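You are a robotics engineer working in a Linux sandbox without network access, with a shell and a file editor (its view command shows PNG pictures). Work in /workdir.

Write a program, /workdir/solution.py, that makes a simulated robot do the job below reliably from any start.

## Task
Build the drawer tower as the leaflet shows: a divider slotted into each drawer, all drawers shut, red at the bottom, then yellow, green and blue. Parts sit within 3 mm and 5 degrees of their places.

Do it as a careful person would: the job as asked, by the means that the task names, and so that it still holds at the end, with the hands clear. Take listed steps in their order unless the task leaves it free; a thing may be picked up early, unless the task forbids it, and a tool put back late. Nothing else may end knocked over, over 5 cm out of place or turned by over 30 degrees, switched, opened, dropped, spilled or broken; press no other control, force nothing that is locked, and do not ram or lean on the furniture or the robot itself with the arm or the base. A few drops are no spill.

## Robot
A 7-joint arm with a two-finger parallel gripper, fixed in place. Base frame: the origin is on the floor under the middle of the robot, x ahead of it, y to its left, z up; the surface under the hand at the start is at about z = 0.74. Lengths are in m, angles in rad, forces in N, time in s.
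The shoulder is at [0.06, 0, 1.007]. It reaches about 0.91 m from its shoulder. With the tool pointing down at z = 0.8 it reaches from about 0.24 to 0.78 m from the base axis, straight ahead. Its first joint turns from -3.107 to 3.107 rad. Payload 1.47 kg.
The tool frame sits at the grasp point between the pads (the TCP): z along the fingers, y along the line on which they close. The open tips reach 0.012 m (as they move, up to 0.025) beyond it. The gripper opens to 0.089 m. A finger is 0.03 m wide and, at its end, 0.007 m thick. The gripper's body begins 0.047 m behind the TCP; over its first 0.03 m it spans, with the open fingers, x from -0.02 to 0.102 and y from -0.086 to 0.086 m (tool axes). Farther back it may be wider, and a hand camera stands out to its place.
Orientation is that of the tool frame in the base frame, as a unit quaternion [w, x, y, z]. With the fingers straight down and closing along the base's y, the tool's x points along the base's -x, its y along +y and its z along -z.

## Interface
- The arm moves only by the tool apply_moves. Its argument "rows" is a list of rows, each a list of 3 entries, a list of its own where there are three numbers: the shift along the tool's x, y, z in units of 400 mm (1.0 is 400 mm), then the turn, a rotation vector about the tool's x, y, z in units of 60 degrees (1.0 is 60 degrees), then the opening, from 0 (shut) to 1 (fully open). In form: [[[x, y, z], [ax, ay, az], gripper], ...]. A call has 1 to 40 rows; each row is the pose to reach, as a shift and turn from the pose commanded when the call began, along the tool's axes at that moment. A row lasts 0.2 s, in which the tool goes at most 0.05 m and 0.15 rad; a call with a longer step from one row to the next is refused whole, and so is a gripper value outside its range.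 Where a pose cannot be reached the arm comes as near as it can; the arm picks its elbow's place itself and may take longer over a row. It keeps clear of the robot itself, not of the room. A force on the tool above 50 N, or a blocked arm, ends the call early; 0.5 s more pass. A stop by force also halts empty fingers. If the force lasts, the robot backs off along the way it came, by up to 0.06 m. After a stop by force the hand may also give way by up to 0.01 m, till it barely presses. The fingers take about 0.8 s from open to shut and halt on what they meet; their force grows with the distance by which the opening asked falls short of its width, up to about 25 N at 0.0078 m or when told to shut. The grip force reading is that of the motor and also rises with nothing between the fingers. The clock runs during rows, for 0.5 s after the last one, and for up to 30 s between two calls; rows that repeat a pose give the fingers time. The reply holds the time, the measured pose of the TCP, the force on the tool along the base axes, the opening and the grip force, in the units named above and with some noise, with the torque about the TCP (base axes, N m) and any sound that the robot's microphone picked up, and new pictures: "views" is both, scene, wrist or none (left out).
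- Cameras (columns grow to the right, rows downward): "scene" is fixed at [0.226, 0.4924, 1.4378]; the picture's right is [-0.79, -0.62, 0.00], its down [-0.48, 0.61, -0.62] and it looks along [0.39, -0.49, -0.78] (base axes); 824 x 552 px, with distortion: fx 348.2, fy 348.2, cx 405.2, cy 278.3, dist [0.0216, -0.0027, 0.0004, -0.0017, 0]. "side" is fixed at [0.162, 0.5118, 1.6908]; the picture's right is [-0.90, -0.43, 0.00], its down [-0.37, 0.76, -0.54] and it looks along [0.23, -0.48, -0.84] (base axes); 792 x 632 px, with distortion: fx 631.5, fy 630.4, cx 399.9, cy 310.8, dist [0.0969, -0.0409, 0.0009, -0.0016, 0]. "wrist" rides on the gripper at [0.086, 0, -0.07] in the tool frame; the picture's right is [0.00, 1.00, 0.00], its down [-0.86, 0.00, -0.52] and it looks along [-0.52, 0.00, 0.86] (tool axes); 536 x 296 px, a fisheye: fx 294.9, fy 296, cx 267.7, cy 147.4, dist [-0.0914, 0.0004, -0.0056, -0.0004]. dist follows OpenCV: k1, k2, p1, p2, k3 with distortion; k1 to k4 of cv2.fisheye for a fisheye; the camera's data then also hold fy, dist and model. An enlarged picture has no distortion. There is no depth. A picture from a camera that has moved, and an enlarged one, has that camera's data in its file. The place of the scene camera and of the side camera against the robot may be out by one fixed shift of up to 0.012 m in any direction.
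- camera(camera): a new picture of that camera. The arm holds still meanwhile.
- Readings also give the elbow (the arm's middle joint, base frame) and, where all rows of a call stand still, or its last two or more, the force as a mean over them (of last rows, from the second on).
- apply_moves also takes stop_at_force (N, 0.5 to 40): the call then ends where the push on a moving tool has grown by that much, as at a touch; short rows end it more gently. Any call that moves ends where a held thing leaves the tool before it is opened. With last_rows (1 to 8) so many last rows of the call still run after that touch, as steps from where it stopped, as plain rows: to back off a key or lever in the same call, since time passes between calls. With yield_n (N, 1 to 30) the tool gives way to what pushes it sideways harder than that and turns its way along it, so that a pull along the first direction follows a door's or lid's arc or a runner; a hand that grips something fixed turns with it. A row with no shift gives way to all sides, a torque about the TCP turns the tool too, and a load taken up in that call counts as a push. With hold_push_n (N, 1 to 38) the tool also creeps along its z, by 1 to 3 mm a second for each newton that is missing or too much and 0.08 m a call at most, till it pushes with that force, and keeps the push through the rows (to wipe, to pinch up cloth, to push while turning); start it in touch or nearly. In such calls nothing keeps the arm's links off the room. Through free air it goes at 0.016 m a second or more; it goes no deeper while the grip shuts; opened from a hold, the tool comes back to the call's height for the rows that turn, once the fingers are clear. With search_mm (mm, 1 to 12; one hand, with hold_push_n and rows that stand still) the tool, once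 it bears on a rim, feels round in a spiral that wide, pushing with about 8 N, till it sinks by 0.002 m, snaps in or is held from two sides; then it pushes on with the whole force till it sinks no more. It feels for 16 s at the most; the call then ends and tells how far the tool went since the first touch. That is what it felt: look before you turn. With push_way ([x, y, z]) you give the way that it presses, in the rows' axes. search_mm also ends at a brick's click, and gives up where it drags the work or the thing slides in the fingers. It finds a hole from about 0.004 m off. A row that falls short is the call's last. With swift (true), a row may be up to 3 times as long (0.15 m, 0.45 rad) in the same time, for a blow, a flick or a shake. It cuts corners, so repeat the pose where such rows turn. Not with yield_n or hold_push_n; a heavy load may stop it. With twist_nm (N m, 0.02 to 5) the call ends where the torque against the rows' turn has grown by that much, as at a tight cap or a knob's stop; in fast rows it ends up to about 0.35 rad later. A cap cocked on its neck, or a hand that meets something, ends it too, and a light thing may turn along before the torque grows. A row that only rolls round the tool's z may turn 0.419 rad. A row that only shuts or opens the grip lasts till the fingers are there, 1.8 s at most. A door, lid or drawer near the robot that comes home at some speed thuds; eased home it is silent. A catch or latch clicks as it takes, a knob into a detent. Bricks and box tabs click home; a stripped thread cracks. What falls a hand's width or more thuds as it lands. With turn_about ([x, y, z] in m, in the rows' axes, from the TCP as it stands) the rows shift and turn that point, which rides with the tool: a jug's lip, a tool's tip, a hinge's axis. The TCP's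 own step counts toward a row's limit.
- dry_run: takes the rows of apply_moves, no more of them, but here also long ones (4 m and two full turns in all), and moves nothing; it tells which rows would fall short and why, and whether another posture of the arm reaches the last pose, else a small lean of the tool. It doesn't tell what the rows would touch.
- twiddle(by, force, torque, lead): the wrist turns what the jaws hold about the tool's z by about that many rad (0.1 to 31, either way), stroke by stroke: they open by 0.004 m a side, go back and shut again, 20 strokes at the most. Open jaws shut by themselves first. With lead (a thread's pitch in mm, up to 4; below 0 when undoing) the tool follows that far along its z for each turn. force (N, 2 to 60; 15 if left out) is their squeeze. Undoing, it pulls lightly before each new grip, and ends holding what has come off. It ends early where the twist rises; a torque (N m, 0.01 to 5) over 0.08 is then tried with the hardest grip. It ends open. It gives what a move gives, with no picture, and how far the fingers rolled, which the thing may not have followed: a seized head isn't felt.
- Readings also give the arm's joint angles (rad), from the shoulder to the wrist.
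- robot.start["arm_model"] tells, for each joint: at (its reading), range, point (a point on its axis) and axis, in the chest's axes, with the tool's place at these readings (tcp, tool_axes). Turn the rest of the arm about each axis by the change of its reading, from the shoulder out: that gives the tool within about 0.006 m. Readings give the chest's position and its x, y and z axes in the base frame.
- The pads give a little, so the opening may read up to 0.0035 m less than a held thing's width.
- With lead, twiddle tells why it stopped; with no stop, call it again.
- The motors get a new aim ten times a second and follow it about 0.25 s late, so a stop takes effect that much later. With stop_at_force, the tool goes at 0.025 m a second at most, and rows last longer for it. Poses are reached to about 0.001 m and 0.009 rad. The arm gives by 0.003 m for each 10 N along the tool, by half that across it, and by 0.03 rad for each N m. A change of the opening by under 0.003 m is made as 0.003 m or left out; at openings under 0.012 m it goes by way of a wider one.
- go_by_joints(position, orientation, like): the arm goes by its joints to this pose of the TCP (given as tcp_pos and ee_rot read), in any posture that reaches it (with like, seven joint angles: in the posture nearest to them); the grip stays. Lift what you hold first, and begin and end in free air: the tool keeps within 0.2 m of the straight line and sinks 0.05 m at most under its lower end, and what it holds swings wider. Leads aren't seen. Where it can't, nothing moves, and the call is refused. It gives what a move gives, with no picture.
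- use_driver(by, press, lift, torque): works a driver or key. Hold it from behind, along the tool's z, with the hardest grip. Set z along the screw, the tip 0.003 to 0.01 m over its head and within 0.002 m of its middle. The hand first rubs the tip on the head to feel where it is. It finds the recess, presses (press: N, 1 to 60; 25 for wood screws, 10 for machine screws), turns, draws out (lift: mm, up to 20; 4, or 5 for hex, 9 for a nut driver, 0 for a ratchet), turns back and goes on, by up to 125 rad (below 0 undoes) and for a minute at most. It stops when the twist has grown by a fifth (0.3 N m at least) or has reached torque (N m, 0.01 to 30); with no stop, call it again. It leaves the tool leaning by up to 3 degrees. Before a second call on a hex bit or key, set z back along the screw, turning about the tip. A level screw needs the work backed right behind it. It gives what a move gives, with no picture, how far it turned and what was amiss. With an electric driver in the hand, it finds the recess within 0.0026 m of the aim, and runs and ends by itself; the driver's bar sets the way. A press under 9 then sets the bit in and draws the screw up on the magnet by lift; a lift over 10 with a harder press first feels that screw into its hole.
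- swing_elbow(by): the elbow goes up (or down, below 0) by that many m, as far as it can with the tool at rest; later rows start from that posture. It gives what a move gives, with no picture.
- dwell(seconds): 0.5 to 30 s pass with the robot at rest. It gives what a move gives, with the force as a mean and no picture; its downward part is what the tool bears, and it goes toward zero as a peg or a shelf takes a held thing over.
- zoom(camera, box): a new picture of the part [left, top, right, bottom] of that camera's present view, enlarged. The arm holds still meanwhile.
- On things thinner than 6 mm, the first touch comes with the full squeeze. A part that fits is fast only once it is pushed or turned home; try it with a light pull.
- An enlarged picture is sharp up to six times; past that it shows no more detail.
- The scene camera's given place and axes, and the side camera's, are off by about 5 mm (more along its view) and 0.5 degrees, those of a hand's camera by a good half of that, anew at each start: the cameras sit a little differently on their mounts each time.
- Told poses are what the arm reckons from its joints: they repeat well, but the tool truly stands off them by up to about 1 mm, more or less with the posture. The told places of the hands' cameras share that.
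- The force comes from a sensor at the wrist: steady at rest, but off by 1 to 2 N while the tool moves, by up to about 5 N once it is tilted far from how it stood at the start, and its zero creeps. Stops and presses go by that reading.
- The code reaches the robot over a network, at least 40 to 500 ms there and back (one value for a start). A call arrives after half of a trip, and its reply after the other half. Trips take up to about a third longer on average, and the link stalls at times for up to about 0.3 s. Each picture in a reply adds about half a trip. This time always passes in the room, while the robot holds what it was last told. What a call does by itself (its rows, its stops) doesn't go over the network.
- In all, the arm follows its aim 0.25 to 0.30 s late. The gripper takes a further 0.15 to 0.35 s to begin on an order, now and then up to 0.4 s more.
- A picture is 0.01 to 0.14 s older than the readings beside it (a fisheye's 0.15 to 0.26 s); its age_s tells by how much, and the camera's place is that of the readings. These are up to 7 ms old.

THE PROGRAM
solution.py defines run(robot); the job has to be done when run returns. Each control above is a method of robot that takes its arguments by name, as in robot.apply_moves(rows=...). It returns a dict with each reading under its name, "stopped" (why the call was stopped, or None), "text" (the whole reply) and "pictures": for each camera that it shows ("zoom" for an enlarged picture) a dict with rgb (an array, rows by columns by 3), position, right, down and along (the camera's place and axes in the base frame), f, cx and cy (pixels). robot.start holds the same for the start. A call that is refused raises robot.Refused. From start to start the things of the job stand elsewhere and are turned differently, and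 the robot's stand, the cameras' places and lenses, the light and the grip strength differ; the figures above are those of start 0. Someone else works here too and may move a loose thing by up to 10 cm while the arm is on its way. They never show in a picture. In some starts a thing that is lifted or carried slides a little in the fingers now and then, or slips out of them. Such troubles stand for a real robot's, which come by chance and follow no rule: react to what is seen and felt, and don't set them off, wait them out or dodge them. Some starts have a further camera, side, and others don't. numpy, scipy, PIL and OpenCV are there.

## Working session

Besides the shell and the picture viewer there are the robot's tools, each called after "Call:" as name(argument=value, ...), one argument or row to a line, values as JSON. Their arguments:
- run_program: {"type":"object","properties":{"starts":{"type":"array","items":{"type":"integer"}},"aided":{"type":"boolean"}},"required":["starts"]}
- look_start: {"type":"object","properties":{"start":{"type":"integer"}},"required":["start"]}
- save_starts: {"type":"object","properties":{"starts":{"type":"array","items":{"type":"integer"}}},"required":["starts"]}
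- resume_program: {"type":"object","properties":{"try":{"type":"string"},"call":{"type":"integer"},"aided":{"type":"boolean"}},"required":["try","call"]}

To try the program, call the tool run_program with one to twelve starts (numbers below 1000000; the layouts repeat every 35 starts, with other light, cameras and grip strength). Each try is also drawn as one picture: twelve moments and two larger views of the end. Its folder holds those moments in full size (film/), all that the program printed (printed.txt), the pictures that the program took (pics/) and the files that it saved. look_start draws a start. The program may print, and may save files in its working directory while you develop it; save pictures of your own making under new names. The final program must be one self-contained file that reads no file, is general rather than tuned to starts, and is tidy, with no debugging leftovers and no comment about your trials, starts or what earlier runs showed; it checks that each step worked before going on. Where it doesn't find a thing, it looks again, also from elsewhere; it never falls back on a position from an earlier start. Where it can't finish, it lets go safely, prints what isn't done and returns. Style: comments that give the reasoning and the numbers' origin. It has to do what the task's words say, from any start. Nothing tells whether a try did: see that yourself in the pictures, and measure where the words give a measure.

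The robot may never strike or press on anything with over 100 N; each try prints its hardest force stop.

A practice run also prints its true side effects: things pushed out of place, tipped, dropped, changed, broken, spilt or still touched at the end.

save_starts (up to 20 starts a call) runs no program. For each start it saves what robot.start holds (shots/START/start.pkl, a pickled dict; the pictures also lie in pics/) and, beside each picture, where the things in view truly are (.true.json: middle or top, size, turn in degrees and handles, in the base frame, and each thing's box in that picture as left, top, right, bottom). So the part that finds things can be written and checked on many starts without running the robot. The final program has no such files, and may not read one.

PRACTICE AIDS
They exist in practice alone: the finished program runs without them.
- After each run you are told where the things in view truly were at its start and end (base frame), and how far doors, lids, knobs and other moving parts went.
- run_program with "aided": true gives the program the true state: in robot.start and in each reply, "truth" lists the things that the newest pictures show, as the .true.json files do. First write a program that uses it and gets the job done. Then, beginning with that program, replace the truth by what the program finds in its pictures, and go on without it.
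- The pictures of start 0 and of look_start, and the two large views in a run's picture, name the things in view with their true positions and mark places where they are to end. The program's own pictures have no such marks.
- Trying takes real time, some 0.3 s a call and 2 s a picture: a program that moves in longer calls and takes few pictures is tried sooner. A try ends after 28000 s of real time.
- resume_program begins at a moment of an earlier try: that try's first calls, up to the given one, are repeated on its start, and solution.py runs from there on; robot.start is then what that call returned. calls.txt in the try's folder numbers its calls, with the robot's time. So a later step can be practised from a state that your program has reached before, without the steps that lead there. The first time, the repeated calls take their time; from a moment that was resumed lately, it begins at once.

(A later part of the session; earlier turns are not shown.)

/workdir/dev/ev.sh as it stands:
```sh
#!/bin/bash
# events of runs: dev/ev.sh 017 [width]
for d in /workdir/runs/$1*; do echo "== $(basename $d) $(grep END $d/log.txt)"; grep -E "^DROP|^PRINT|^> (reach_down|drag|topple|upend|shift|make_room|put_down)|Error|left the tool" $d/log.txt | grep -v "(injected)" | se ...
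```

```bash
cd /workdir; dev/ev.sh 033 90 | cut -c1-900; grep -h "leaflet m" runs/033*/log.txt | sort -t= -k2 -r | head -10 | tr '\n' ' '; grep -n "Setback" runs/033_start84/log.txt | head
```

```text
== 033_start50 END 14 clock 688.3 cpu 72
Setback: the frame is not where it was.;The tower is built.;
== 033_start51 END 14 clock 872.9 cpu 94
Setback: the fingers did not close on the frame.;[shift];[make_room];[shift];
NATURAL t=475;Setback: a move ended early: stopped in row 11: the held thing left the tool.;f 0.58 tilt 0.00 [604. 185. 763.];The tower is built.;
== 033_start52 END 14 clock 1041.0 cpu 126

NATURAL t=112;Setback: a move ended early: stopped in row 9: the held thing left the tool.;f 0.56 tilt 0.00 [542. 168. 763.];
NATURAL t=221;Setback: the frame is no longer between the fingers.;f 0.57 tilt 0.00 [554.  15. 775.];[shift];
NATURAL t=560;Setback: a move ended early: stopped in row 10: the held thing left the tool.;f 0.58 tilt 0.00 [374. 340. 763.];
NATURAL t=818;Setback: a move ended early: stopped in row 6: the held thing left the tool.;f 0.54 tilt 0.00 [ 427. -200.  757.];The tower is built.;
== 033_start53 END 14 clock 706.0 cpu 72
[shift];[shift];The tower is built.;
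== 033_start54 END 14 clock 642.0 cpu 66
[shift];The tower is built.;
== 033_start80 END 14 clock 729.0 cpu 66
[shift];The tower is built.;
== 033_start81 END 14 clock 1381.2 cpu 130
Setback: the fingers did not close on the frame.;Setback: the divider does not sit in its place.;f 0.56 tilt 0.01 [416. -61. 812.];Setback: the yellow drawer had come open.;Setback: the green drawer had come open.;[shift];
NATURAL t=1182;Setback: a move ended early: stopped in row 10: the held thing left the tool.;f 0.72 tilt 0.00 [ 710. -464.  753.];[shift];The tower is built.;
== 033_start82 END 14 clock 1081.3 cpu 97

NATURAL t=403;Setback: a move ended early: stopped in row 9: the held thing left the tool.;f 0.66 tilt 1.48 [ 456. -272.  741.];[reach_down];f 0.65 tilt 1.55 [ 485. -282.  742.];[reach_down];f 0.49 tilt 0.01 [ 485. -282.  755.];The tower is built.;
== 033_start83 END 14 clock 1057.5 cpu 93

NATURAL t=553;Setback: a move ended early: stopped in row 9: the held thing left the tool.;f 0.46 tilt 0.01 [ 471. -505.  758.];
NATURAL t=776;Setback: a move ended early: stopped in row 8: the held thing left the tool.;f 0.52 tilt 0.00 [ 468. -365.  757.];[shift];The tower is built.;
== 033_start84 END 8 clock 1037.1 cpu 158

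NATURAL t=348;Setback: a move ended early: stopped in row 17: the held thing left the tool.;f 0.52 tilt 0.01 [651. 199. 764.];Setback: there is nothing under the green drawer.;[put_down];Setback: the frame is not where it was.;Setback: the frame is not where it was.;Setback: the frame is not where it was.;Setback: the frame is not where it was.;Setback: the frame is not where it was.;Setback: the frame is not where it was.;Setback: the frame is not where it was.;Setback: the frame is not where it was.;Setback: the frame is not where it was.;Not built in: green drawer, divider, frame, blue drawer, divider, cover.;
    leaflet m=0.52 seen=3.01     leaflet m=0.52 seen=3.01     leaflet m=0.52 seen=2.77     leaflet m=0.52 seen=2.77     leaflet m=0.52 seen=2.77     leaflet m=0.52 seen=2.55     leaflet m=0.52 seen=2.55     leaflet m=0.52 seen=2.55     leaflet m=0.51 seen=3.01     leaflet m=0.48 seen=2.70 273:PRINT Setback: a move ended early: stopped in row 17: the held thing left the tool.
375:PRINT Setback: there is nothing under the green drawer.
410:PRINT Setback: the frame is not where it was.
435:PRINT Setback: the frame is not where it was.
460:PRINT Setback: the frame is not where it was.
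484:PRINT Setback: the frame is not where it was.
509:PRINT Setback: the frame is not where it was.
533:PRINT Setback: the frame is not where it was.
557:PRINT Setback: the frame is not where it was.
582:PRINT Setback: the frame is not where it was.
```

View /workdir/runs/033_start84/film.png

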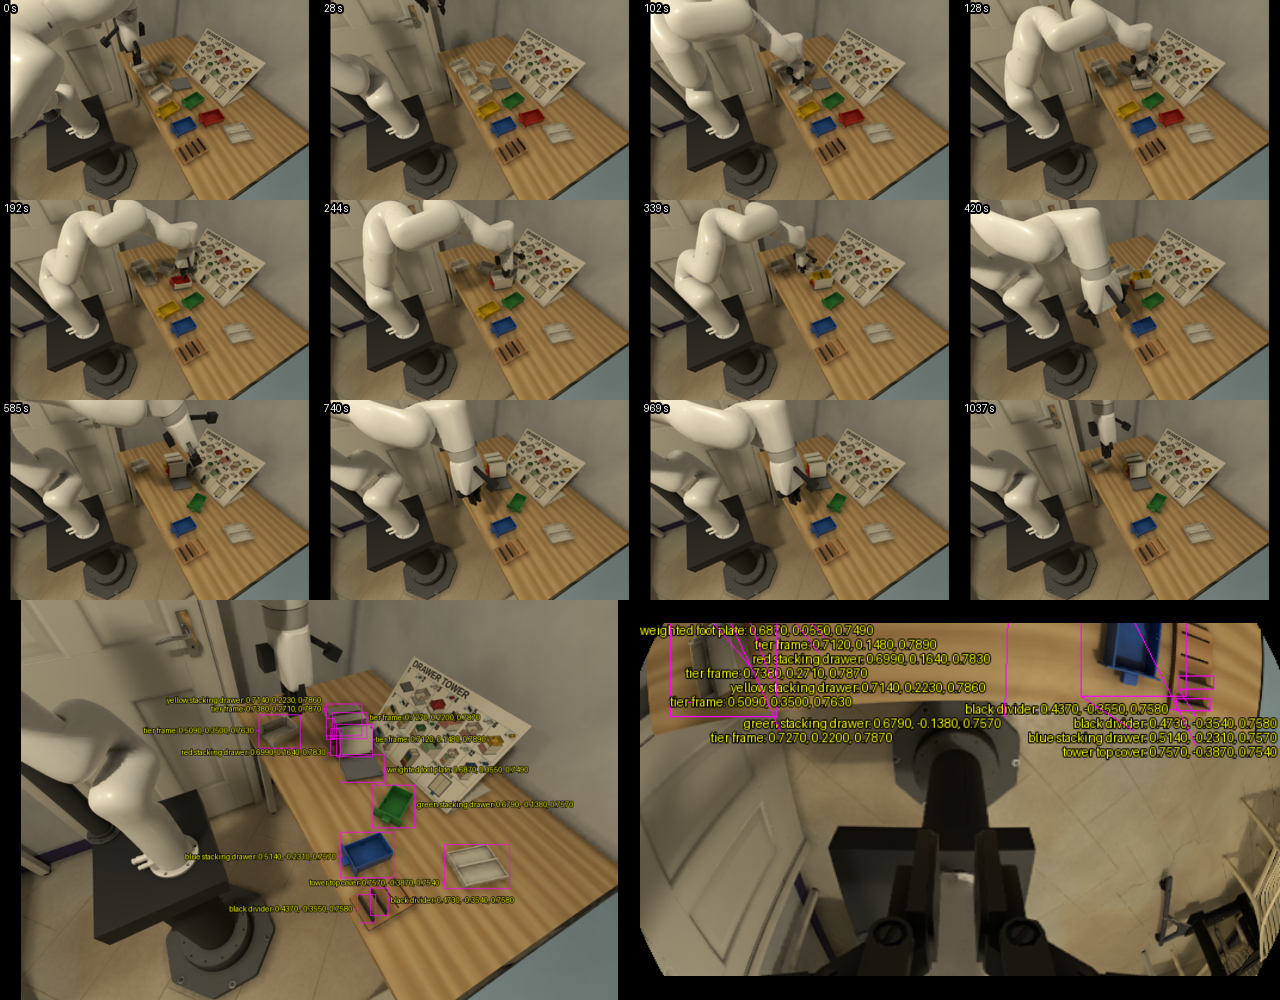

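```bash
cd /workdir; sed -n 335,378p runs/033_start84/log.txt | cut -c1-200; grep -n -i "thud\|sound" runs/033_start84/calls.txt | head -5 | cut -c1-200
```

```text
  t=463 grip/let_go n=2 z=0.8743 err [0.  0.  0.  4.1 0.1 2.9] F [0.0, 0.1, 0.1] w 0.018 j3 0.35 j6 1.14 j7 0.53  
  t=465 go/line n=6 z=0.9193 err [-0.4  0.3  0.   4.1  0.1  2.9] F [-0.3, 0.0, -0.3] w 0.018 j3 0.35 j6 1.25 j7 0.52  
    fit v[88] build_in frame m=0.67 seen=0.66 f=572 d [-0.2 -0.5  0.3 -0.7 -4.9  2.9]
> sight green drawer   ('grip', array([ -0. , -78.7,  32.2]), 0.0) cpu 65
  t=467 grip/sight n=2 z=0.9192 err [-0.3  0.1 -0.1  4.1  0.1  2.9] F [-0.2, 0.0, -0.3] w 0.0128 j3 0.35 j6 1.25 j7 0.52  
  t=469 go/travel n=7 z=0.9338 err [ 0.1 -0.2 -0.2  1.5 -4.2  1.9] F [-0.1, -0.1, -0.1] w 0.0128 j3 0.36 j6 1.18 j7 0.45  
    fit v[89] sight frame m=0.56 seen=0.73 f=585 d [-0.4 -0.6  0.3  0.   0.   0.5]
    fit v[89] sight frame m=0.52 seen=0.73 f=585 d [-0.5 -0.6  0.   0.   0.   0.5]
    fit v[89] sight frame m=0.56 seen=0.73 f=585 d [ 0.   0.1  0.3  0.   0.  -0. ]
> pick green drawer  ('grip', array([ -0. , -78.7,  32.2]), 0.0) cpu 66
  t=471 grip/pick n=2 z=0.9337 err [ 0.1 -0.1 -0.2  1.5 -4.2  1.9] F [-0.1, 0.2, -0.2] w 0.0381 j3 0.36 j6 1.18 j7 0.45  
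  t=475 go/travel n=19 z=0.8334 err [-0.   0.5 -0.4 -3.9 -2.3 -3.3] F [-0.1, 0.2, -0.1] w 0.0381 j3 0.35 j6 0.85 j7 -0.21  
    fit v[90] pick drawer m=0.68 seen=0.48 f=740 d [ 0.5 -0.1 -0.   0.   0.   0.1]
    fit v[90] pick drawer m=0.52 seen=0.39 f=740 d [-0.5  0.8 -0.1  0.   0.   0.5]
  t=477 go/line n=2 z=0.8333 err [ 0.   0.9 -0.5 -3.9 -2.3 -3.4] F [-0.1, 0.3, -0.1] w 0.0381 j3 0.35 j6 0.85 j7 -0.21  
  t=481 feel/pick n=16 z=0.7717 err [-0.4 -0.1 -0.4 -4.  -0.3 -3.4] F [0.1, -0.1, 0.0] w 0.0381 j3 0.30 j6 0.72 j7 -0.18  
  t=482 grip/pick n=2 z=0.7718 err [-0.3 -0.1 -0.3 -3.9 -2.3 -3.4] F [0.2, 0.1, 0.4] w 0.024 j3 0.30 j6 0.72 j7 -0.18  
    fit v[91] measure_load drawer m=0.66 seen=0.42 f=447 d [ 0.3  0.   0.1 -2.5  0.   2.6]
    fit v[91] measure_load drawer m=0.66 seen=0.42 f=447 d [-0.  -0.   0.  -0.  -0.   0.3]
  t=485 go/pick n=10 z=0.8497 err [ 0.2  0.5  0.6  1.9  2.1 -1.4] F [-0.3, -0.1, 0.3] w 0.024 j3 0.34 j6 0.89 j7 -0.23  
    fit v[92] measure_load drawer m=0.08 seen=0.42 f=446 d [ 0.1  1.5 -1.2 -4.2 -0.   1.4]
    fit v[92] measure_load drawer m=0.11 seen=0.45 f=446 d [   0.5  -13.6  -24.4 -184.6   -0.1   -0.2]
    fit v[92] measure_load drawer m=0.11 seen=0.45 f=446 d [ 0.3 -1.2 -0.3 -0.6 -0.   0.2]
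    fit v[92] measure_load drawer m=0.28 seen=0.49 f=446 d [  -0.2    5.3  -18.3 -316.3    0.3    0.5]
    fit v[92] measure_load drawer m=0.57 seen=0.50 f=446 d [  0.3  -4.5  -1.  -45.5   0.    0.2]
    fit v[92] measure_load drawer m=0.78 seen=0.55 f=446 d [ -1.3  -1.4  -5.2 -37.   -1.1   1.9]
    fit v[92] measure_load drawer m=0.78 seen=0.55 f=446 d [-0.  -0.  -0.   0.   0.  -0.1]
> build_in green drawer  cpu 67
  t=489 go/travel n=15 z=0.9346 err [ 0.3 -0.  -0.2 -0.9  5.9  4.6] F [-0.2, -0.1, 0.1] w 0.024 j3 0.45 j6 0.33 j7 1.03  
    fit v[93] measure_load drawer m=0.78 seen=0.51 f=612 d [-0.2  0.1 -0.6 -2.7  0.   2.9]
    fit v[93] measure_load drawer m=0.78 seen=0.51 f=612 d [-0.   0.   0.   0.3 -0.   0.2]
    fit v[93] build_in frame m=0.00 seen=0.00 f=612 d [ 0.  0.  0.  0.  0. -0.]
  t=491 go/line n=2 z=0.9351 err [ 0.2 -0.3 -0.  -1.2  2.   3.1] F [0.2, -0.2, -0.2] w 0.024 j3 0.45 j6 0.33 j7 1.05  
  t=493 feel/lower n=6 z=0.9121 err [-0.3  0.2 -0.  -1.8  2.1  5. ] F [0.2, -0.1, -0.2] w 0.024 j3 0.43 j6 0.30 j7 1.18  
    fit v[94] measure_load drawer m=0.78 seen=0.51 f=613 d [-0.2  0.3  0.   0.1  0.   1.3]
    fit v[94] measure_load drawer m=0.77 seen=0.51 f=613 d [-0.  -0.  -0.  -0.2  0.   0.2]
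  t=494 go/line n=2 z=0.9088 err [-0.1  0.2 -0.3 -3.1  2.1  1. ] F [0.1, 0.1, -0.1] w 0.024 j3 0.43 j6 0.30 j7 1.20  
  t=497 feel/lower n=12 z=0.8637 err [-0.5 -0.6 -0.4 -2.   0.1  3.5] F [0.2, -0.1, -0.3] w 0.024 j3 0.36 j6 0.27 j7 1.49  
    fit v[95] measure_load drawer m=0.77 seen=0.51 f=614 d [-0.4  0.1 -0.3 -0.9 -0.   1.1]
    fit v[95] measure_load drawer m=0.77 seen=0.51 f=614 d [-0.   0.   0.   0.2 -0.   0. ]
PRINT Setback: there is nothing under the green drawer.
> regroup cpu 67
  t=499 go/line n=7 z=0.9238 err [-0.8  0.3 -0.3 -1.8  2.   3.4] F [0.1, -0.1, -0.4] w 0.024 j3 0.43 j6 0.31 j7 1.11  
> put_down cpu 67
```

```bash
cd /workdir; ls; cat build.sh; wc -l dev/src/*.py; ls -d *033* tries/033* 2>/dev/null | head -20
```

```text
__pycache__
build.sh
dev
m1.png
m2.png
m3.png
mont.py
pics
runs
scen.sh
shots
sm.sh
solution.py
start0
tab.py
tab2.py
#!/bin/bash
cd /workdir; if [ "$1" = final ]; then cat dev/src/*.py > solution.py; else cat dev/src/*.py dev/hook.py > solution.py; fi; python3 -m py_compile solution.py && wc -l solution.py
   268 dev/src/10_geometry.py
   396 dev/src/20_vision.py
   164 dev/src/25_fallen.py
   305 dev/src/30_arm.py
   206 dev/src/40_plan.py
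   192 dev/src/45_rescue.py
   750 dev/src/50_job.py
  2281 total
```

```bash
cd /workdir; cat dev/src/40_plan.py
```

```text
# ---------------------------------------------------------------- grips and plans

STAND_OFF = 0.03         # a carried part stays this far over what is under it, till it is measured
CARRY = 0.047 + STAND_OFF                # the pegs of a loose frame are the highest things on the table
HOVER = 0.07             # height of the fingertips over a part's underside for the look before a pick
NARROW = 0.013           # an opening at which the fingers hide little
FINGER = 15              # half the width of a finger, in mm


class Grip:
    """A way to hold a part: T is the tool's pose in the part's frame, and width what the pads span."""

    def __init__(self, T, width, opening, cost=0.0, final=False):
        self.T, self.width, self.opening, self.cost, self.final = T, width, opening, cost, final

    @property
    def hover(self):
        return raised(self.T, HOVER - apply(self.T, hand_points(int(round(self.opening / MM)))[0])[:, 2].min())


def pinch(spot, yaw, lean, wall, cost, final=True):
    """A grip on a wall. spot is where the tips are over its middle (mm), with the camera towards yaw.

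    wall holds its top, how deep the tips go, how low a corner of theirs may come, its thickness,
    and the opening that leaves room for errors of sight (all mm).
    """
    top, depth, floor, thickness, opening = wall
    z = max(top - depth, floor + FINGER * abs(np.sin(lean)))
    ahead = (top - z) * np.tan(lean) / 2            # centres the patch that the pads press on
    tips = np.array([spot[0] + ahead * np.cos(yaw), spot[1] + ahead * np.sin(yaw), z]) * MM
    return Grip(downward(tips, yaw, lean) @ pose((0, 0, -tip_reach(thickness * MM))), thickness * MM, opening * MM,
                cost + lean ** 2 * (1.5 if lean < 0 else 1), final)


def knob_grip(lean, facing):
    """The knob is 17 mm long, so the fingers stay just 2 mm off the drawer's front (y = -61.7)."""
    inward = lean * facing
    z = max(7.5, 3 + FINGER * abs(np.sin(lean)))
    edge = max(FINGER * np.cos(lean), FINGER / np.cos(lean) - (35 - z) * np.tan(inward))
    y = -63.7 - edge - (24.5 - z) * np.tan(inward) / 2
    # With the camera over the drawer, both its ends and all four posts of the frame are in view.
    return pinch((0, y), facing * np.pi / 2, lean, (24.5, 17, 3, 23.8, 38), 0 if facing > 0 else 0.6)


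def pinches(xs, ys, yaw, wall, cost, final=True, most_lean=0.9):
    """Grips at each of these spots on walls that run towards yaw, either way round and at any lean."""
    leans = [lean for lean in 0.15 * np.arange(-6, 7) if abs(lean) < most_lean + 0.01]
    return [pinch((x, y), yaw + turn, lean, wall, cost, final)
            for x, y, turn, lean in itertools.product(xs, ys, (0, np.pi), leans)]


@lru_cache(None)
def grips(shape):
    """All the grips of a part. Those that are not final serve only to move it about on the table.

    The ones off the middle are for parts at the edge of the arm's reach.
    """
    along = np.pi / 2
    if shape is FRAME:
        wall, sides = (40, 22, 7, 2.8, 18), (-45.6, 45.6)
        return (pinches(sides, [0], along, wall, 0) + pinches([0], [57.6], 0, wall, 0.1)
                + pinches(sides, (-24, 24), along, wall, 0.3, False))
    if shape is DRAWER:
        wall = (33, 20, 6, 2.9, 18)
        return ([knob_grip(0.15 * k * facing, facing) for facing in (1, -1) for k in range(-2, 5)]
                + pinches((-33.85, 33.85), (-31, 28), along, wall, 0, False)
                + pinches([0], [53.1], 0, wall, 0.2, False))
    if shape is COVER:
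        fin, rim = (28, 15, 12.5, 3.9, 18), (19, 7, 12, 2.7, 16)
        return (pinches([0], [0], along, fin, 0) + pinches([0], (-33, 33), along, fin, 0.3, False)
                + pinches((-23, 23), (-57.65, 57.65), 0, rim, 0.5, False))
    return pinches([0], [0], 0, (28, 14, 11, 2.4, 13), 0, most_lean=0.6)


def stops(part_T, grip, rise):
    """The tool's poses with the part at part_T: down, half way up, and up."""
    return [part_T @ raised(grip.T, share * rise) for share in (0, 0.5, 1)]


def strain_of(poses):
    return max(Posture(T).strain for T in (poses[0], poses[-1]))


def roomy(poses, opening, things):
    return all(clearance(T, opening, things) > -0.1 * MM for T in poses)


def cheapest(options, check):
    """The first of the (cost, option) pairs, by cost, that passes a costly check."""
    for cost, option in sorted((pair for pair in options if pair[0] < np.inf), key=lambda pair: pair[0]):
        if check(*option):
            return cost, option
    return np.inf, None


class Goal:
    """Where a part belongs: on which base, and at which poses it is lowered into that."""

    def __init__(self, name, base):
        self.name, self.base, self.out = name, base, 0
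        # The offset of its place from the base's origin; how far above that the base begins
        # (pegs, posts or walls); and by how much it may miss in x and y and still go in.
        if name == 'divider':
            self.shape, offset, mouth, play = DIVIDER, (0, 0.6, 3), 30, (0.8, 1.2)
        elif name.endswith('drawer'):
            # Lowered 10 mm out, a drawer has to pass between the two front posts only.
            self.shape, offset, mouth, play, self.out = DRAWER, (0, 0, 3), 37, (0.7, 0), 10 * MM
        else:
            self.shape = FRAME if name == 'frame' else COVER
            offset, mouth, play = (0, 0, 12 if base.shape is PLATE else 40), 7, (1.3, 1.3)
        self.offset, self.mouth, self.play = pose(np.array(offset) * MM), mouth * MM, np.array(play) * MM
        self.rise = self.mouth + STAND_OFF

    @property
    def home(self):
        return self.base.T @ self.offset

    @property
    def seats(self):
        T = self.home @ pose((0, -self.out, 0))
        return [T, T @ flat(0, 0, 0, np.pi)] if self.shape.two_way else [T]

    def met_by(self, T):
        """Whether a part at T is in its place; sight may be a millimetre out on the 3 mm asked for."""
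        home = self.home
        if self.shape is DIVIDER:        # the drawer's walls hide its ends, but they also fix them
            home = home @ pose((np.clip(apply(inv(home) @ T, DIVIDER.middle)[0], -6 * MM, 6 * MM), 0, 0))
        return alike(self.shape, home, T, 2.4 * MM, 0.05)

    def open_by(self, T):
        """How far a drawer at T stands out."""
        return -(inv(self.home) @ T)[1, 3]

    def options(self):
        """The cost of each way to hold the part at the tower, with its grip and seat."""
        return [(grip.cost + strain_of(stops(seat, grip, self.rise)), (grip, seat))
                for grip in grips(self.shape) if grip.final for seat in self.seats]

    def best(self, things):
        return cheapest(self.options(), lambda grip, seat: roomy(stops(seat, grip, self.rise), grip.opening, things))


def plan_direct(T, goal, things):
    """The best way to take a part from T to its goal in one go: cost, (grip, seat)."""
    options = [(cost + strain_of(stops(T, grip, CARRY)) + 0.02 * abs(polar(T @ grip.T)[3] - polar(seat @ grip.T)[3]),
                (grip, seat)) for cost, (grip, seat) in goal.options()]
    return cheapest(options, lambda grip, seat: roomy(
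        stops(T, grip, CARRY) + stops(seat, grip, goal.rise), grip.opening, things))


def usable_grips(part, things):
    """The grips by which a part can be lifted from where it is, as (cost, grip), the best first."""
    options = sorted(((grip.cost + strain_of(stops(part.T, grip, CARRY)), grip) for grip in grips(part.shape)),
                     key=lambda pair: pair[0])
    return ((cost, grip) for cost, grip in options
            if cost < np.inf and roomy(stops(part.T, grip, CARRY), grip.opening, things))


def ground_under(things):
    """A polygon that is surely table: it spans the inner halves of the parts that stand there."""
    points = np.vstack([apply(thing.T, (thing.shape.hull + thing.shape.middle) / 2) for thing in things])
    return cv2.convexHull(np.float32(points[:, :2]))[:, 0]


def parking_places(shape, ground, things, room=0.015):
    """Poses for a part, upright on the ground (a polygon known to be table), that look free of things."""
    low, high = ground.min(0), ground.max(0)
    for x, y in itertools.product(np.arange(low[0], high[0], 0.025), np.arange(low[1], high[1], 0.025)):
        middle = np.array([[x, y, TABLE + 5 * MM]])
        if (cv2.pointPolygonTest(ground, (float(x), float(y)), False) >= 0
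                and 0.3 < norm(middle[0, :2] - SHOULDER[:2]) < 0.72
                and room_for(middle, np.full(1, shape.size[:2].min() / 2 + room), things) > 0):
            for yaw in np.arange(0, 2 * np.pi, np.pi / 6):
                yield flat(x, y, TABLE, yaw) @ pose(-shape.middle * [1, 1, 0])


def can_park(shape, grip, place, things, room):
    poses, points = stops(place, grip, CARRY), apply(place, shape.surface)
    return (room_for(points, np.zeros(len(points)), things) > room
            and strain_of(poses) < np.inf and roomy(poses, grip.opening, things))


def plan_parking(part, holds, things, keep_out, ground, goal=None):
    """A free place for a part, and one of the holds (cost, grip) that gets it there: cost, (grip, place).

    With a goal, the part has to be easy to take on from there.
    """
    if goal is not None:
        least, way = goal.best(things)
        if way is None:
            return np.inf, None
    options = []
    for place in parking_places(part.shape, ground, things + keep_out):
        distance, angle = gap(part.T, place)
        cost = distance + 0.05 * angle + (0 if goal is None else Posture(place @ way[0].T).strain)
        options += [(cost + own + Posture(place @ grip.T).strain, (grip, place))
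                    for own, grip in holds if cost < np.inf]

    def works(grip, place):
        points = apply(place, part.shape.surface)
        return (room_for(points, np.zeros(len(points)), keep_out) > 0.015
                and can_park(part.shape, grip, place, things, 0.015)
                and (goal is None or plan_direct(place, goal, things)[0] < least + 0.4))

    return cheapest(options, works)
```

```bash
cd /workdir; cat dev/src/30_arm.py
```

```text
# ---------------------------------------------------------------- reach, clearance and paths

# The arm's build, read from its arm_model. The wrist joint lies behind and beside the tool's axis.
SHOULDER = np.array([0.06, 0.0, 1.007])
UPPER_ARM, FOREARM, FOREARM_BEND = 0.2977, 0.3512, 0.2225
HAND_LENGTH, WRIST_OFFSET, ARM_RADIUS = 0.247, 0.076, 0.055
SAG = 0.012              # room under a carried part, should it slide down in the fingers


class Posture:
    """How the arm stands, elbow up, with the tool at T. strain is inf where it cannot."""

    def __init__(self, T):
        axis = T[:3, 2]
        knee = T[:3, 3] - HAND_LENGTH * axis
        forearm = (knee - SHOULDER) * [1, 1, 0]
        for _ in range(5):
            side = forearm - (forearm @ axis) * axis
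            side /= norm(side)
            wrist = knee - WRIST_OFFSET * side
            span = wrist - SHOULDER
            stretch, out = norm(span), span * [1, 1, 0] / norm(span[:2])
            slope = np.arcsin(span[2] / stretch) - np.arccos(np.clip(
                (stretch ** 2 + FOREARM ** 2 - UPPER_ARM ** 2) / (2 * stretch * FOREARM), -1, 1))
            forearm = out * np.cos(slope - FOREARM_BEND) + UP * np.sin(slope - FOREARM_BEND)
        elbow = wrist - FOREARM * (out * np.cos(slope) + UP * np.sin(slope))
        self.stretch = stretch
        self.bend = np.arccos(np.clip(forearm @ axis, -1, 1))             # joint 6
        self.roll = np.arctan2(-side @ T[:3, 1], side @ T[:3, 0])         # joint 7
        self.links = np.vstack([np.linspace(T[:3, 3] - 0.18 * axis, knee, 3), np.linspace(wrist, elbow, 8)])
        # Straight is a stretch of 0.649, and joint 7 ends at 3.054. A straight wrist moves wildly,
        # and one that bends upward may flip into a posture that is not modelled here.
        fine = (0.24 < stretch < 0.644 and 0.2 < self.bend < 2.2 and abs(self.roll) < 2.98
                and axis @ np.cross(forearm, np.cross(UP, out)) < 0.05)
        self.strain = (max(0, stretch - 0.6) * 12 + max(0, 0.5 - self.bend) + max(0, abs(self.roll) - 2.6)
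                       if fine else np.inf)


def room_for(points, margins, things):
    """The least distance of any point from any thing, less that point's margin; 0.03 at the most."""
    least = 0.03
    for thing in things:
        local = apply(inv(thing.T), points)
        near = (np.abs(local - thing.shape.middle) - thing.shape.size / 2).max(1) - margins < least
        if near.any():
            least = min(least, (thing.shape.distance(local[near]) - margins[near]).min())
    return least


def clearance(T, opening, things, load=None):
    """Room to spare round the hand, the forearm and a load (a Thing in the tool frame), at T."""
    points, margins = hand_points(int(round(opening / MM)))
    links = Posture(T).links
    points, margins = np.vstack([apply(T, points), links]), np.r_[margins, np.full(len(links), ARM_RADIUS)]
    least = min(room_for(points, margins, things), (points[:, 2] - margins).min() - TABLE)
    if load is not None:
        points = apply(T @ load.T, load.shape.surface)
        points = np.vstack([points, points - SAG * UP])
        least = min(least, room_for(points, np.zeros(len(points)), things), points[:, 2].min() - TABLE)
    return least


def polar(T):
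    """A tool pose as azimuth, radius, height, and its spin, roll and lean against the outward way.

    Moving straight in these keeps a load level and joint 7 away from its end.
    """
    x, y, z = T[:3, 3] - SHOULDER * [1, 1, 0]
    azimuth = np.arctan2(y, x)
    yaw, roll, lean = Rotation.from_matrix(T[:3, :3] * [1, -1, -1]).as_euler('ZXY')
    return np.array([azimuth, np.hypot(x, y), z, wrap(yaw - azimuth), roll, -lean])


def from_polar(azimuth, radius, z, spin=0.0, roll=0.0, lean=0.0):
    turn = Rotation.from_euler('ZXY', [azimuth + spin, roll, -lean]).as_matrix() * [1, -1, -1]
    return pose((SHOULDER[0] + radius * np.cos(azimuth), radius * np.sin(azimuth), z), turn)


def polar_line(a, b, step):
    """Poses from a (left out) to b, at most step apart, and three times step in rad."""
    d = np.abs(b - a)
    count = max(norm([d[0] * max(a[1], b[1]), d[1], d[2]]), norm([abs(b[0] + b[3] - a[0] - a[3]), *d[4:]]) / 3)
    return [from_polar(*c) for c in np.linspace(a, b, int(count / step) + 2)[1:]]


def straight(A, B, step):
    """Poses on the straight line from A (left out) to B."""
    D = inv(A) @ B
    shift, turn = D[:3, 3], turn_of(D)
    count = int(max(norm(shift), norm(turn) / 3) / step) + 1
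    return [A @ pose(shift * k / count, turn * k / count) for k in range(1, count + 1)]


def routes(a, b):
    """Ways from a to b, as corners in polar terms: low ones first, so that nothing can fall far."""
    def at(c, z, radius=np.inf):
        return np.r_[c[0], min(c[1], radius), z, c[3:]]

    low, high = (a, b) if a[2] <= b[2] else (b, a)
    ways = []
    for radius in (np.inf, 0.6, 0.52, 0.44):
        shrink = max(0, max(a[1], b[1]) - radius)
        for share in (1, 0.8, 0.6, 0.4, 0.2, 0):
            for lift in (0, 0.04):
                foot = at(np.r_[low[:2] + share * (high[:2] - low[:2]), high[2:]], low[2] + lift, radius)
                if low[2] + lift <= high[2]:
                    ways.append((shrink + lift + 0.1 * (1 - share),
                                 [at(low, low[2] + lift, radius), foot, at(foot, high[2])]))
        for lift in (0, 0.015, 0.03, 0.06, 0.1, 0.15, 0.22):
            top = high[2] + lift
            ways.append((0.1 + shrink + lift, [at(low, top, radius), at(high, top, radius)]))
            ways.append((0.12 + shrink + lift, [at(low, top), at(low, top, radius), at(high, top, radius)]))
    # A hand that leans far may have to stand upright while it spins.
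    ways += [(cost + 0.3, [c * [1, 1, 1, 1, 0, 0] for c in between]) for cost, between in ways]
    for _, between in sorted(ways, key=lambda way: way[0]):
        way = [low, *between, high]
        yield way if low is a else way[::-1]


def find_route(A, B, opening, things, load=None):
    """Poses that take the tool from A to B within reach and clear of things, or None."""
    # Rounded corners and errors of sight ask for 15 mm, unless an end has less room than that.
    need = min(0.015, *(clearance(T, opening, things, load) - 2 * MM for T in (A, B)))

    # A wrist that spins while it is nearly straight may flip over.
    least_bend = min(0.5, Posture(A).bend, Posture(B).bend) - 0.08

    def reachable(T):
        posture = Posture(T)
        return (posture.strain < np.inf and posture.bend > least_bend
                or any(distance < 0.02 and angle < 0.06 for distance, angle in (gap(T, A), gap(T, B))))

    @lru_cache(None)
    def passable(a, b):
        poses = polar_line(np.array(a), np.array(b), 0.015)[:-1] + [from_polar(*b)]
        return all(map(reachable, poses)) and all(clearance(T, opening, things, load) >= need for T in poses)

    for way in routes(polar(A), polar(B)):
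        legs = [(a, b) for a, b in zip(way, way[1:]) if norm(a - b) > 1e-6]
        if all(passable(tuple(a), tuple(b)) for a, b in legs):
            # The arm follows 0.3 s late, so each corner is held for a row lest it be cut.
            lines = [polar_line(a, b, 0.04 if load is None else 0.03) for a, b in legs]
            return [T for line in lines for T in line + line[-1:]] + [B]
    return None


def stations_round(point, distance, things):
    """Up to four tool poses from which the camera sees a point from different sides."""
    # The camera, at 86 and -70 mm on the tool, has a free view up to 0.8 rad from the fingers' way.
    stations, aside = [], (distance + 0.07) * np.tan(0.42) - 0.086
    for spin in (-2.2, -0.75, 0.75, 2.2):
        # Far out, the hand has to lean to get there.
        poses = (pose(point, (0, 0, polar(pose(point))[0])) @ pose(turn=(0, -lean, 0))
                 @ downward((0, 0, distance), spin) @ pose((aside, 0, 0)) for lean in np.arange(0, 0.9, 0.2))
        stations += itertools.islice((T for T in poses if Posture(T).strain < 0.4
                                      and clearance(T, FULL_OPENING, things) > 0.02), 1)
    return stations


# ---------------------------------------------------------------- the robot

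class Arm:
    """The robot's controls, in terms of poses in the base frame."""

    def __init__(self, robot):
        self.robot, self.reading = robot, robot.start
        self.aim = self.tool                 # the pose last commanded, from which rows count
        self.opening = self.width
        self.lens = robot.start['pictures']['wrist']
        self.mount = inv(self.tool) @ camera_pose(self.lens)
        self.mount_error = np.eye(4)

    @property
    def tool(self):
        w, x, y, z = self.reading['ee_rot']
        return pose(self.reading['tcp_pos'], Rotation.from_quat([x, y, z, w]).as_matrix())

    @property
    def width(self):
        return self.reading['grip_width']

    @property
    def flipped(self):
        """Whether the wrist or the shoulder has gone over into another posture than the planner assumes."""
        joints = self.reading['joint angles']
        return joints[5] < 0 or abs(joints[2]) > np.pi / 2

    def call(self, control, **arguments):
        try:
            return getattr(self.robot, control)(**arguments)
        except self.robot.Refused as refusal:
            raise Trouble(f'{control} was refused: {refusal}') from None

    def follow(self, poses, **options):
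        """Goes through the poses, a row each. Tells whether it got to the end unstopped."""
        while poses:
            rows = []
            for T in poses[:40]:
                D = inv(self.aim) @ T
                if rows and norm(turn_of(D)) > 2.5:
                    break
                rows.append([(D[:3, 3] / 0.4).tolist(), (turn_of(D) / np.radians(60)).tolist(),
                             min(1.0, self.opening / FULL_OPENING)])
            self.reading = self.call('apply_moves', rows=rows, **options)
            self.aim, poses = poses[len(rows) - 1], poses[len(rows):]
            if self.reading['stopped']:
                # The measured pose is now the commanded one; its angle reads worse than it was aimed.
                close = gap(self.aim, self.tool)[1] < 0.012
                self.aim = pose(self.tool[:3, 3], self.aim[:3, :3]) if close else self.tool
                return False
        return True

    @property
    def arrived(self):
        distance, angle = gap(self.aim, self.tool)
        return distance < 2.5 * MM and angle < 0.025

    def go(self, poses):
        """A move through free air that ends at rest, ready for a picture."""
        T = poses[-1]
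        for _ in range(2):
            if not self.follow(poses + [T]):
                raise Trouble('a move ended early: ' + self.reading['stopped'].split(';')[0])
            # The elbow drifts aside on long moves, which uses up the range of the wrist's joints.
            if abs(self.reading['joint angles'][2]) > 0.55 or not self.arrived:
                self.reading = self.call('swing_elbow', by=0.3)
                if not self.arrived:
                    self.follow([T] * 3)
            if self.arrived:
                # After a stop the aim is known only by a noisy reading; later landings put that right.
                self.aim = pose((self.tool[:3, 3] - T[:3, 3]) / 3) @ T
                return
            # Either T is out of reach or the aim was misjudged; back in reach, the tool shows the aim.
            self.follow(straight(T, self.tool, 0.04) + [self.tool])
            self.aim = self.tool
            poses = straight(self.aim, T, 0.02)
        raise Trouble('the arm falls short of its aim')

    def line(self, T, step=0.02):
        self.go(straight(self.aim, T, step))

    def rise(self, height):
        """Goes straight up by that much, or as far as the arm reaches."""
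        heights = [h for h in np.linspace(height, 0, 7) if Posture(raised(self.aim, h)).strain < np.inf]
        self.line(raised(self.aim, max(heights, default=0)), 0.01)

    def feel(self, T, force):
        """Goes slowly towards T, till a touch of that force. Tells whether it got there."""
        return self.follow(straight(self.aim, T, 0.004), stop_at_force=force)

    def wipe(self, shift, force):
        """Slides the tool by that shift while it presses along its z with that force."""
        self.follow([self.aim] * 3 + straight(self.aim, pose(shift) @ self.aim, 0.002), hold_push_n=force)
        self.aim = pose(self.tool[:3, 3], self.aim[:3, :3])

    def settle(self, T):
        """Goes to T with care for the angle, which a drawer 130 mm long needs to 3 mrad.

        The arm ignores turns under 9 mrad and lands within about 3, so a poor landing is made
        again from 20 mrad away.
        """
        self.line(T)
        for _ in range(4):
            error = turn_of(self.tool @ inv(T))
            if abs(error[2]) < 0.003 and norm(error) < 0.007:
                return
            self.go([T @ pose(turn=(0, 0, 0.02))] * 2 + [T])

    def grip(self, opening):
        self.opening = opening
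        self.follow([self.aim] * 2)

    def unwind(self, T):
        """Goes to T by the joints, into the plain elbow-up posture that the planner assumes."""
        x, y, z, w = Rotation.from_matrix(T[:3, :3]).as_quat()
        posture = Posture(T)
        self.reading = self.call('go_by_joints', position=T[:3, 3].tolist(), orientation=[w, x, y, z],
                                 like=[float(polar(T)[0]), 0, 0, 1.6, 0, float(posture.bend), float(posture.roll)])
        self.aim = self.tool if self.reading['stopped'] else T

    def look(self, points=None):
        """An enlarged picture of those of the points that are in view, or else of the view's middle."""
        size = np.array(self.lens['rgb'].shape[1::-1], float)
        low, high = size / 2 - 170, size / 2 + 170
        if points is not None:
            camera = self.mount @ self.mount_error
            points = apply(inv(self.tool), points)
            free = hand(int(round(self.width / MM))).entry(camera[:3, 3], points - camera[:3, 3]) > 1
            local = apply(inv(camera), points[free])
            local = local[(np.abs(local[:, :2]) < local[:, 2:] * [1.3, 0.75]).all(1)]
            if len(local) > 8:
                # The enlargement is the square round the box's corners, once they are undistorted.
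                slopes = local[:, :2] / local[:, 2:]
                box = np.array(list(itertools.product(*zip(slopes.min(0) - 0.08, slopes.max(0) + 0.08))))
                aside = norm(box, axis=1)[:, None] + 1e-9
                angle = np.arctan(aside)
                uv = self.lens['f'] * angle * (1 + self.lens['dist'][0] * angle ** 2) / aside * box
                sides = uv[[[0, 0], [2, 1]], [0, 1]], uv[[[1, 2], [3, 3]], [0, 1]]
                low, high = size / 2 + np.where(np.abs(sides[0]) < np.abs(sides[1]), *sides)
        low = np.clip(low, 0, size - 20)
        box = np.r_[low, np.clip(high, low + 20, size)]
        picture = self.call('zoom', camera='wrist', box=box.tolist())['pictures']['zoom']
        return View(picture, self.tool, self.width, self.mount_error)
```

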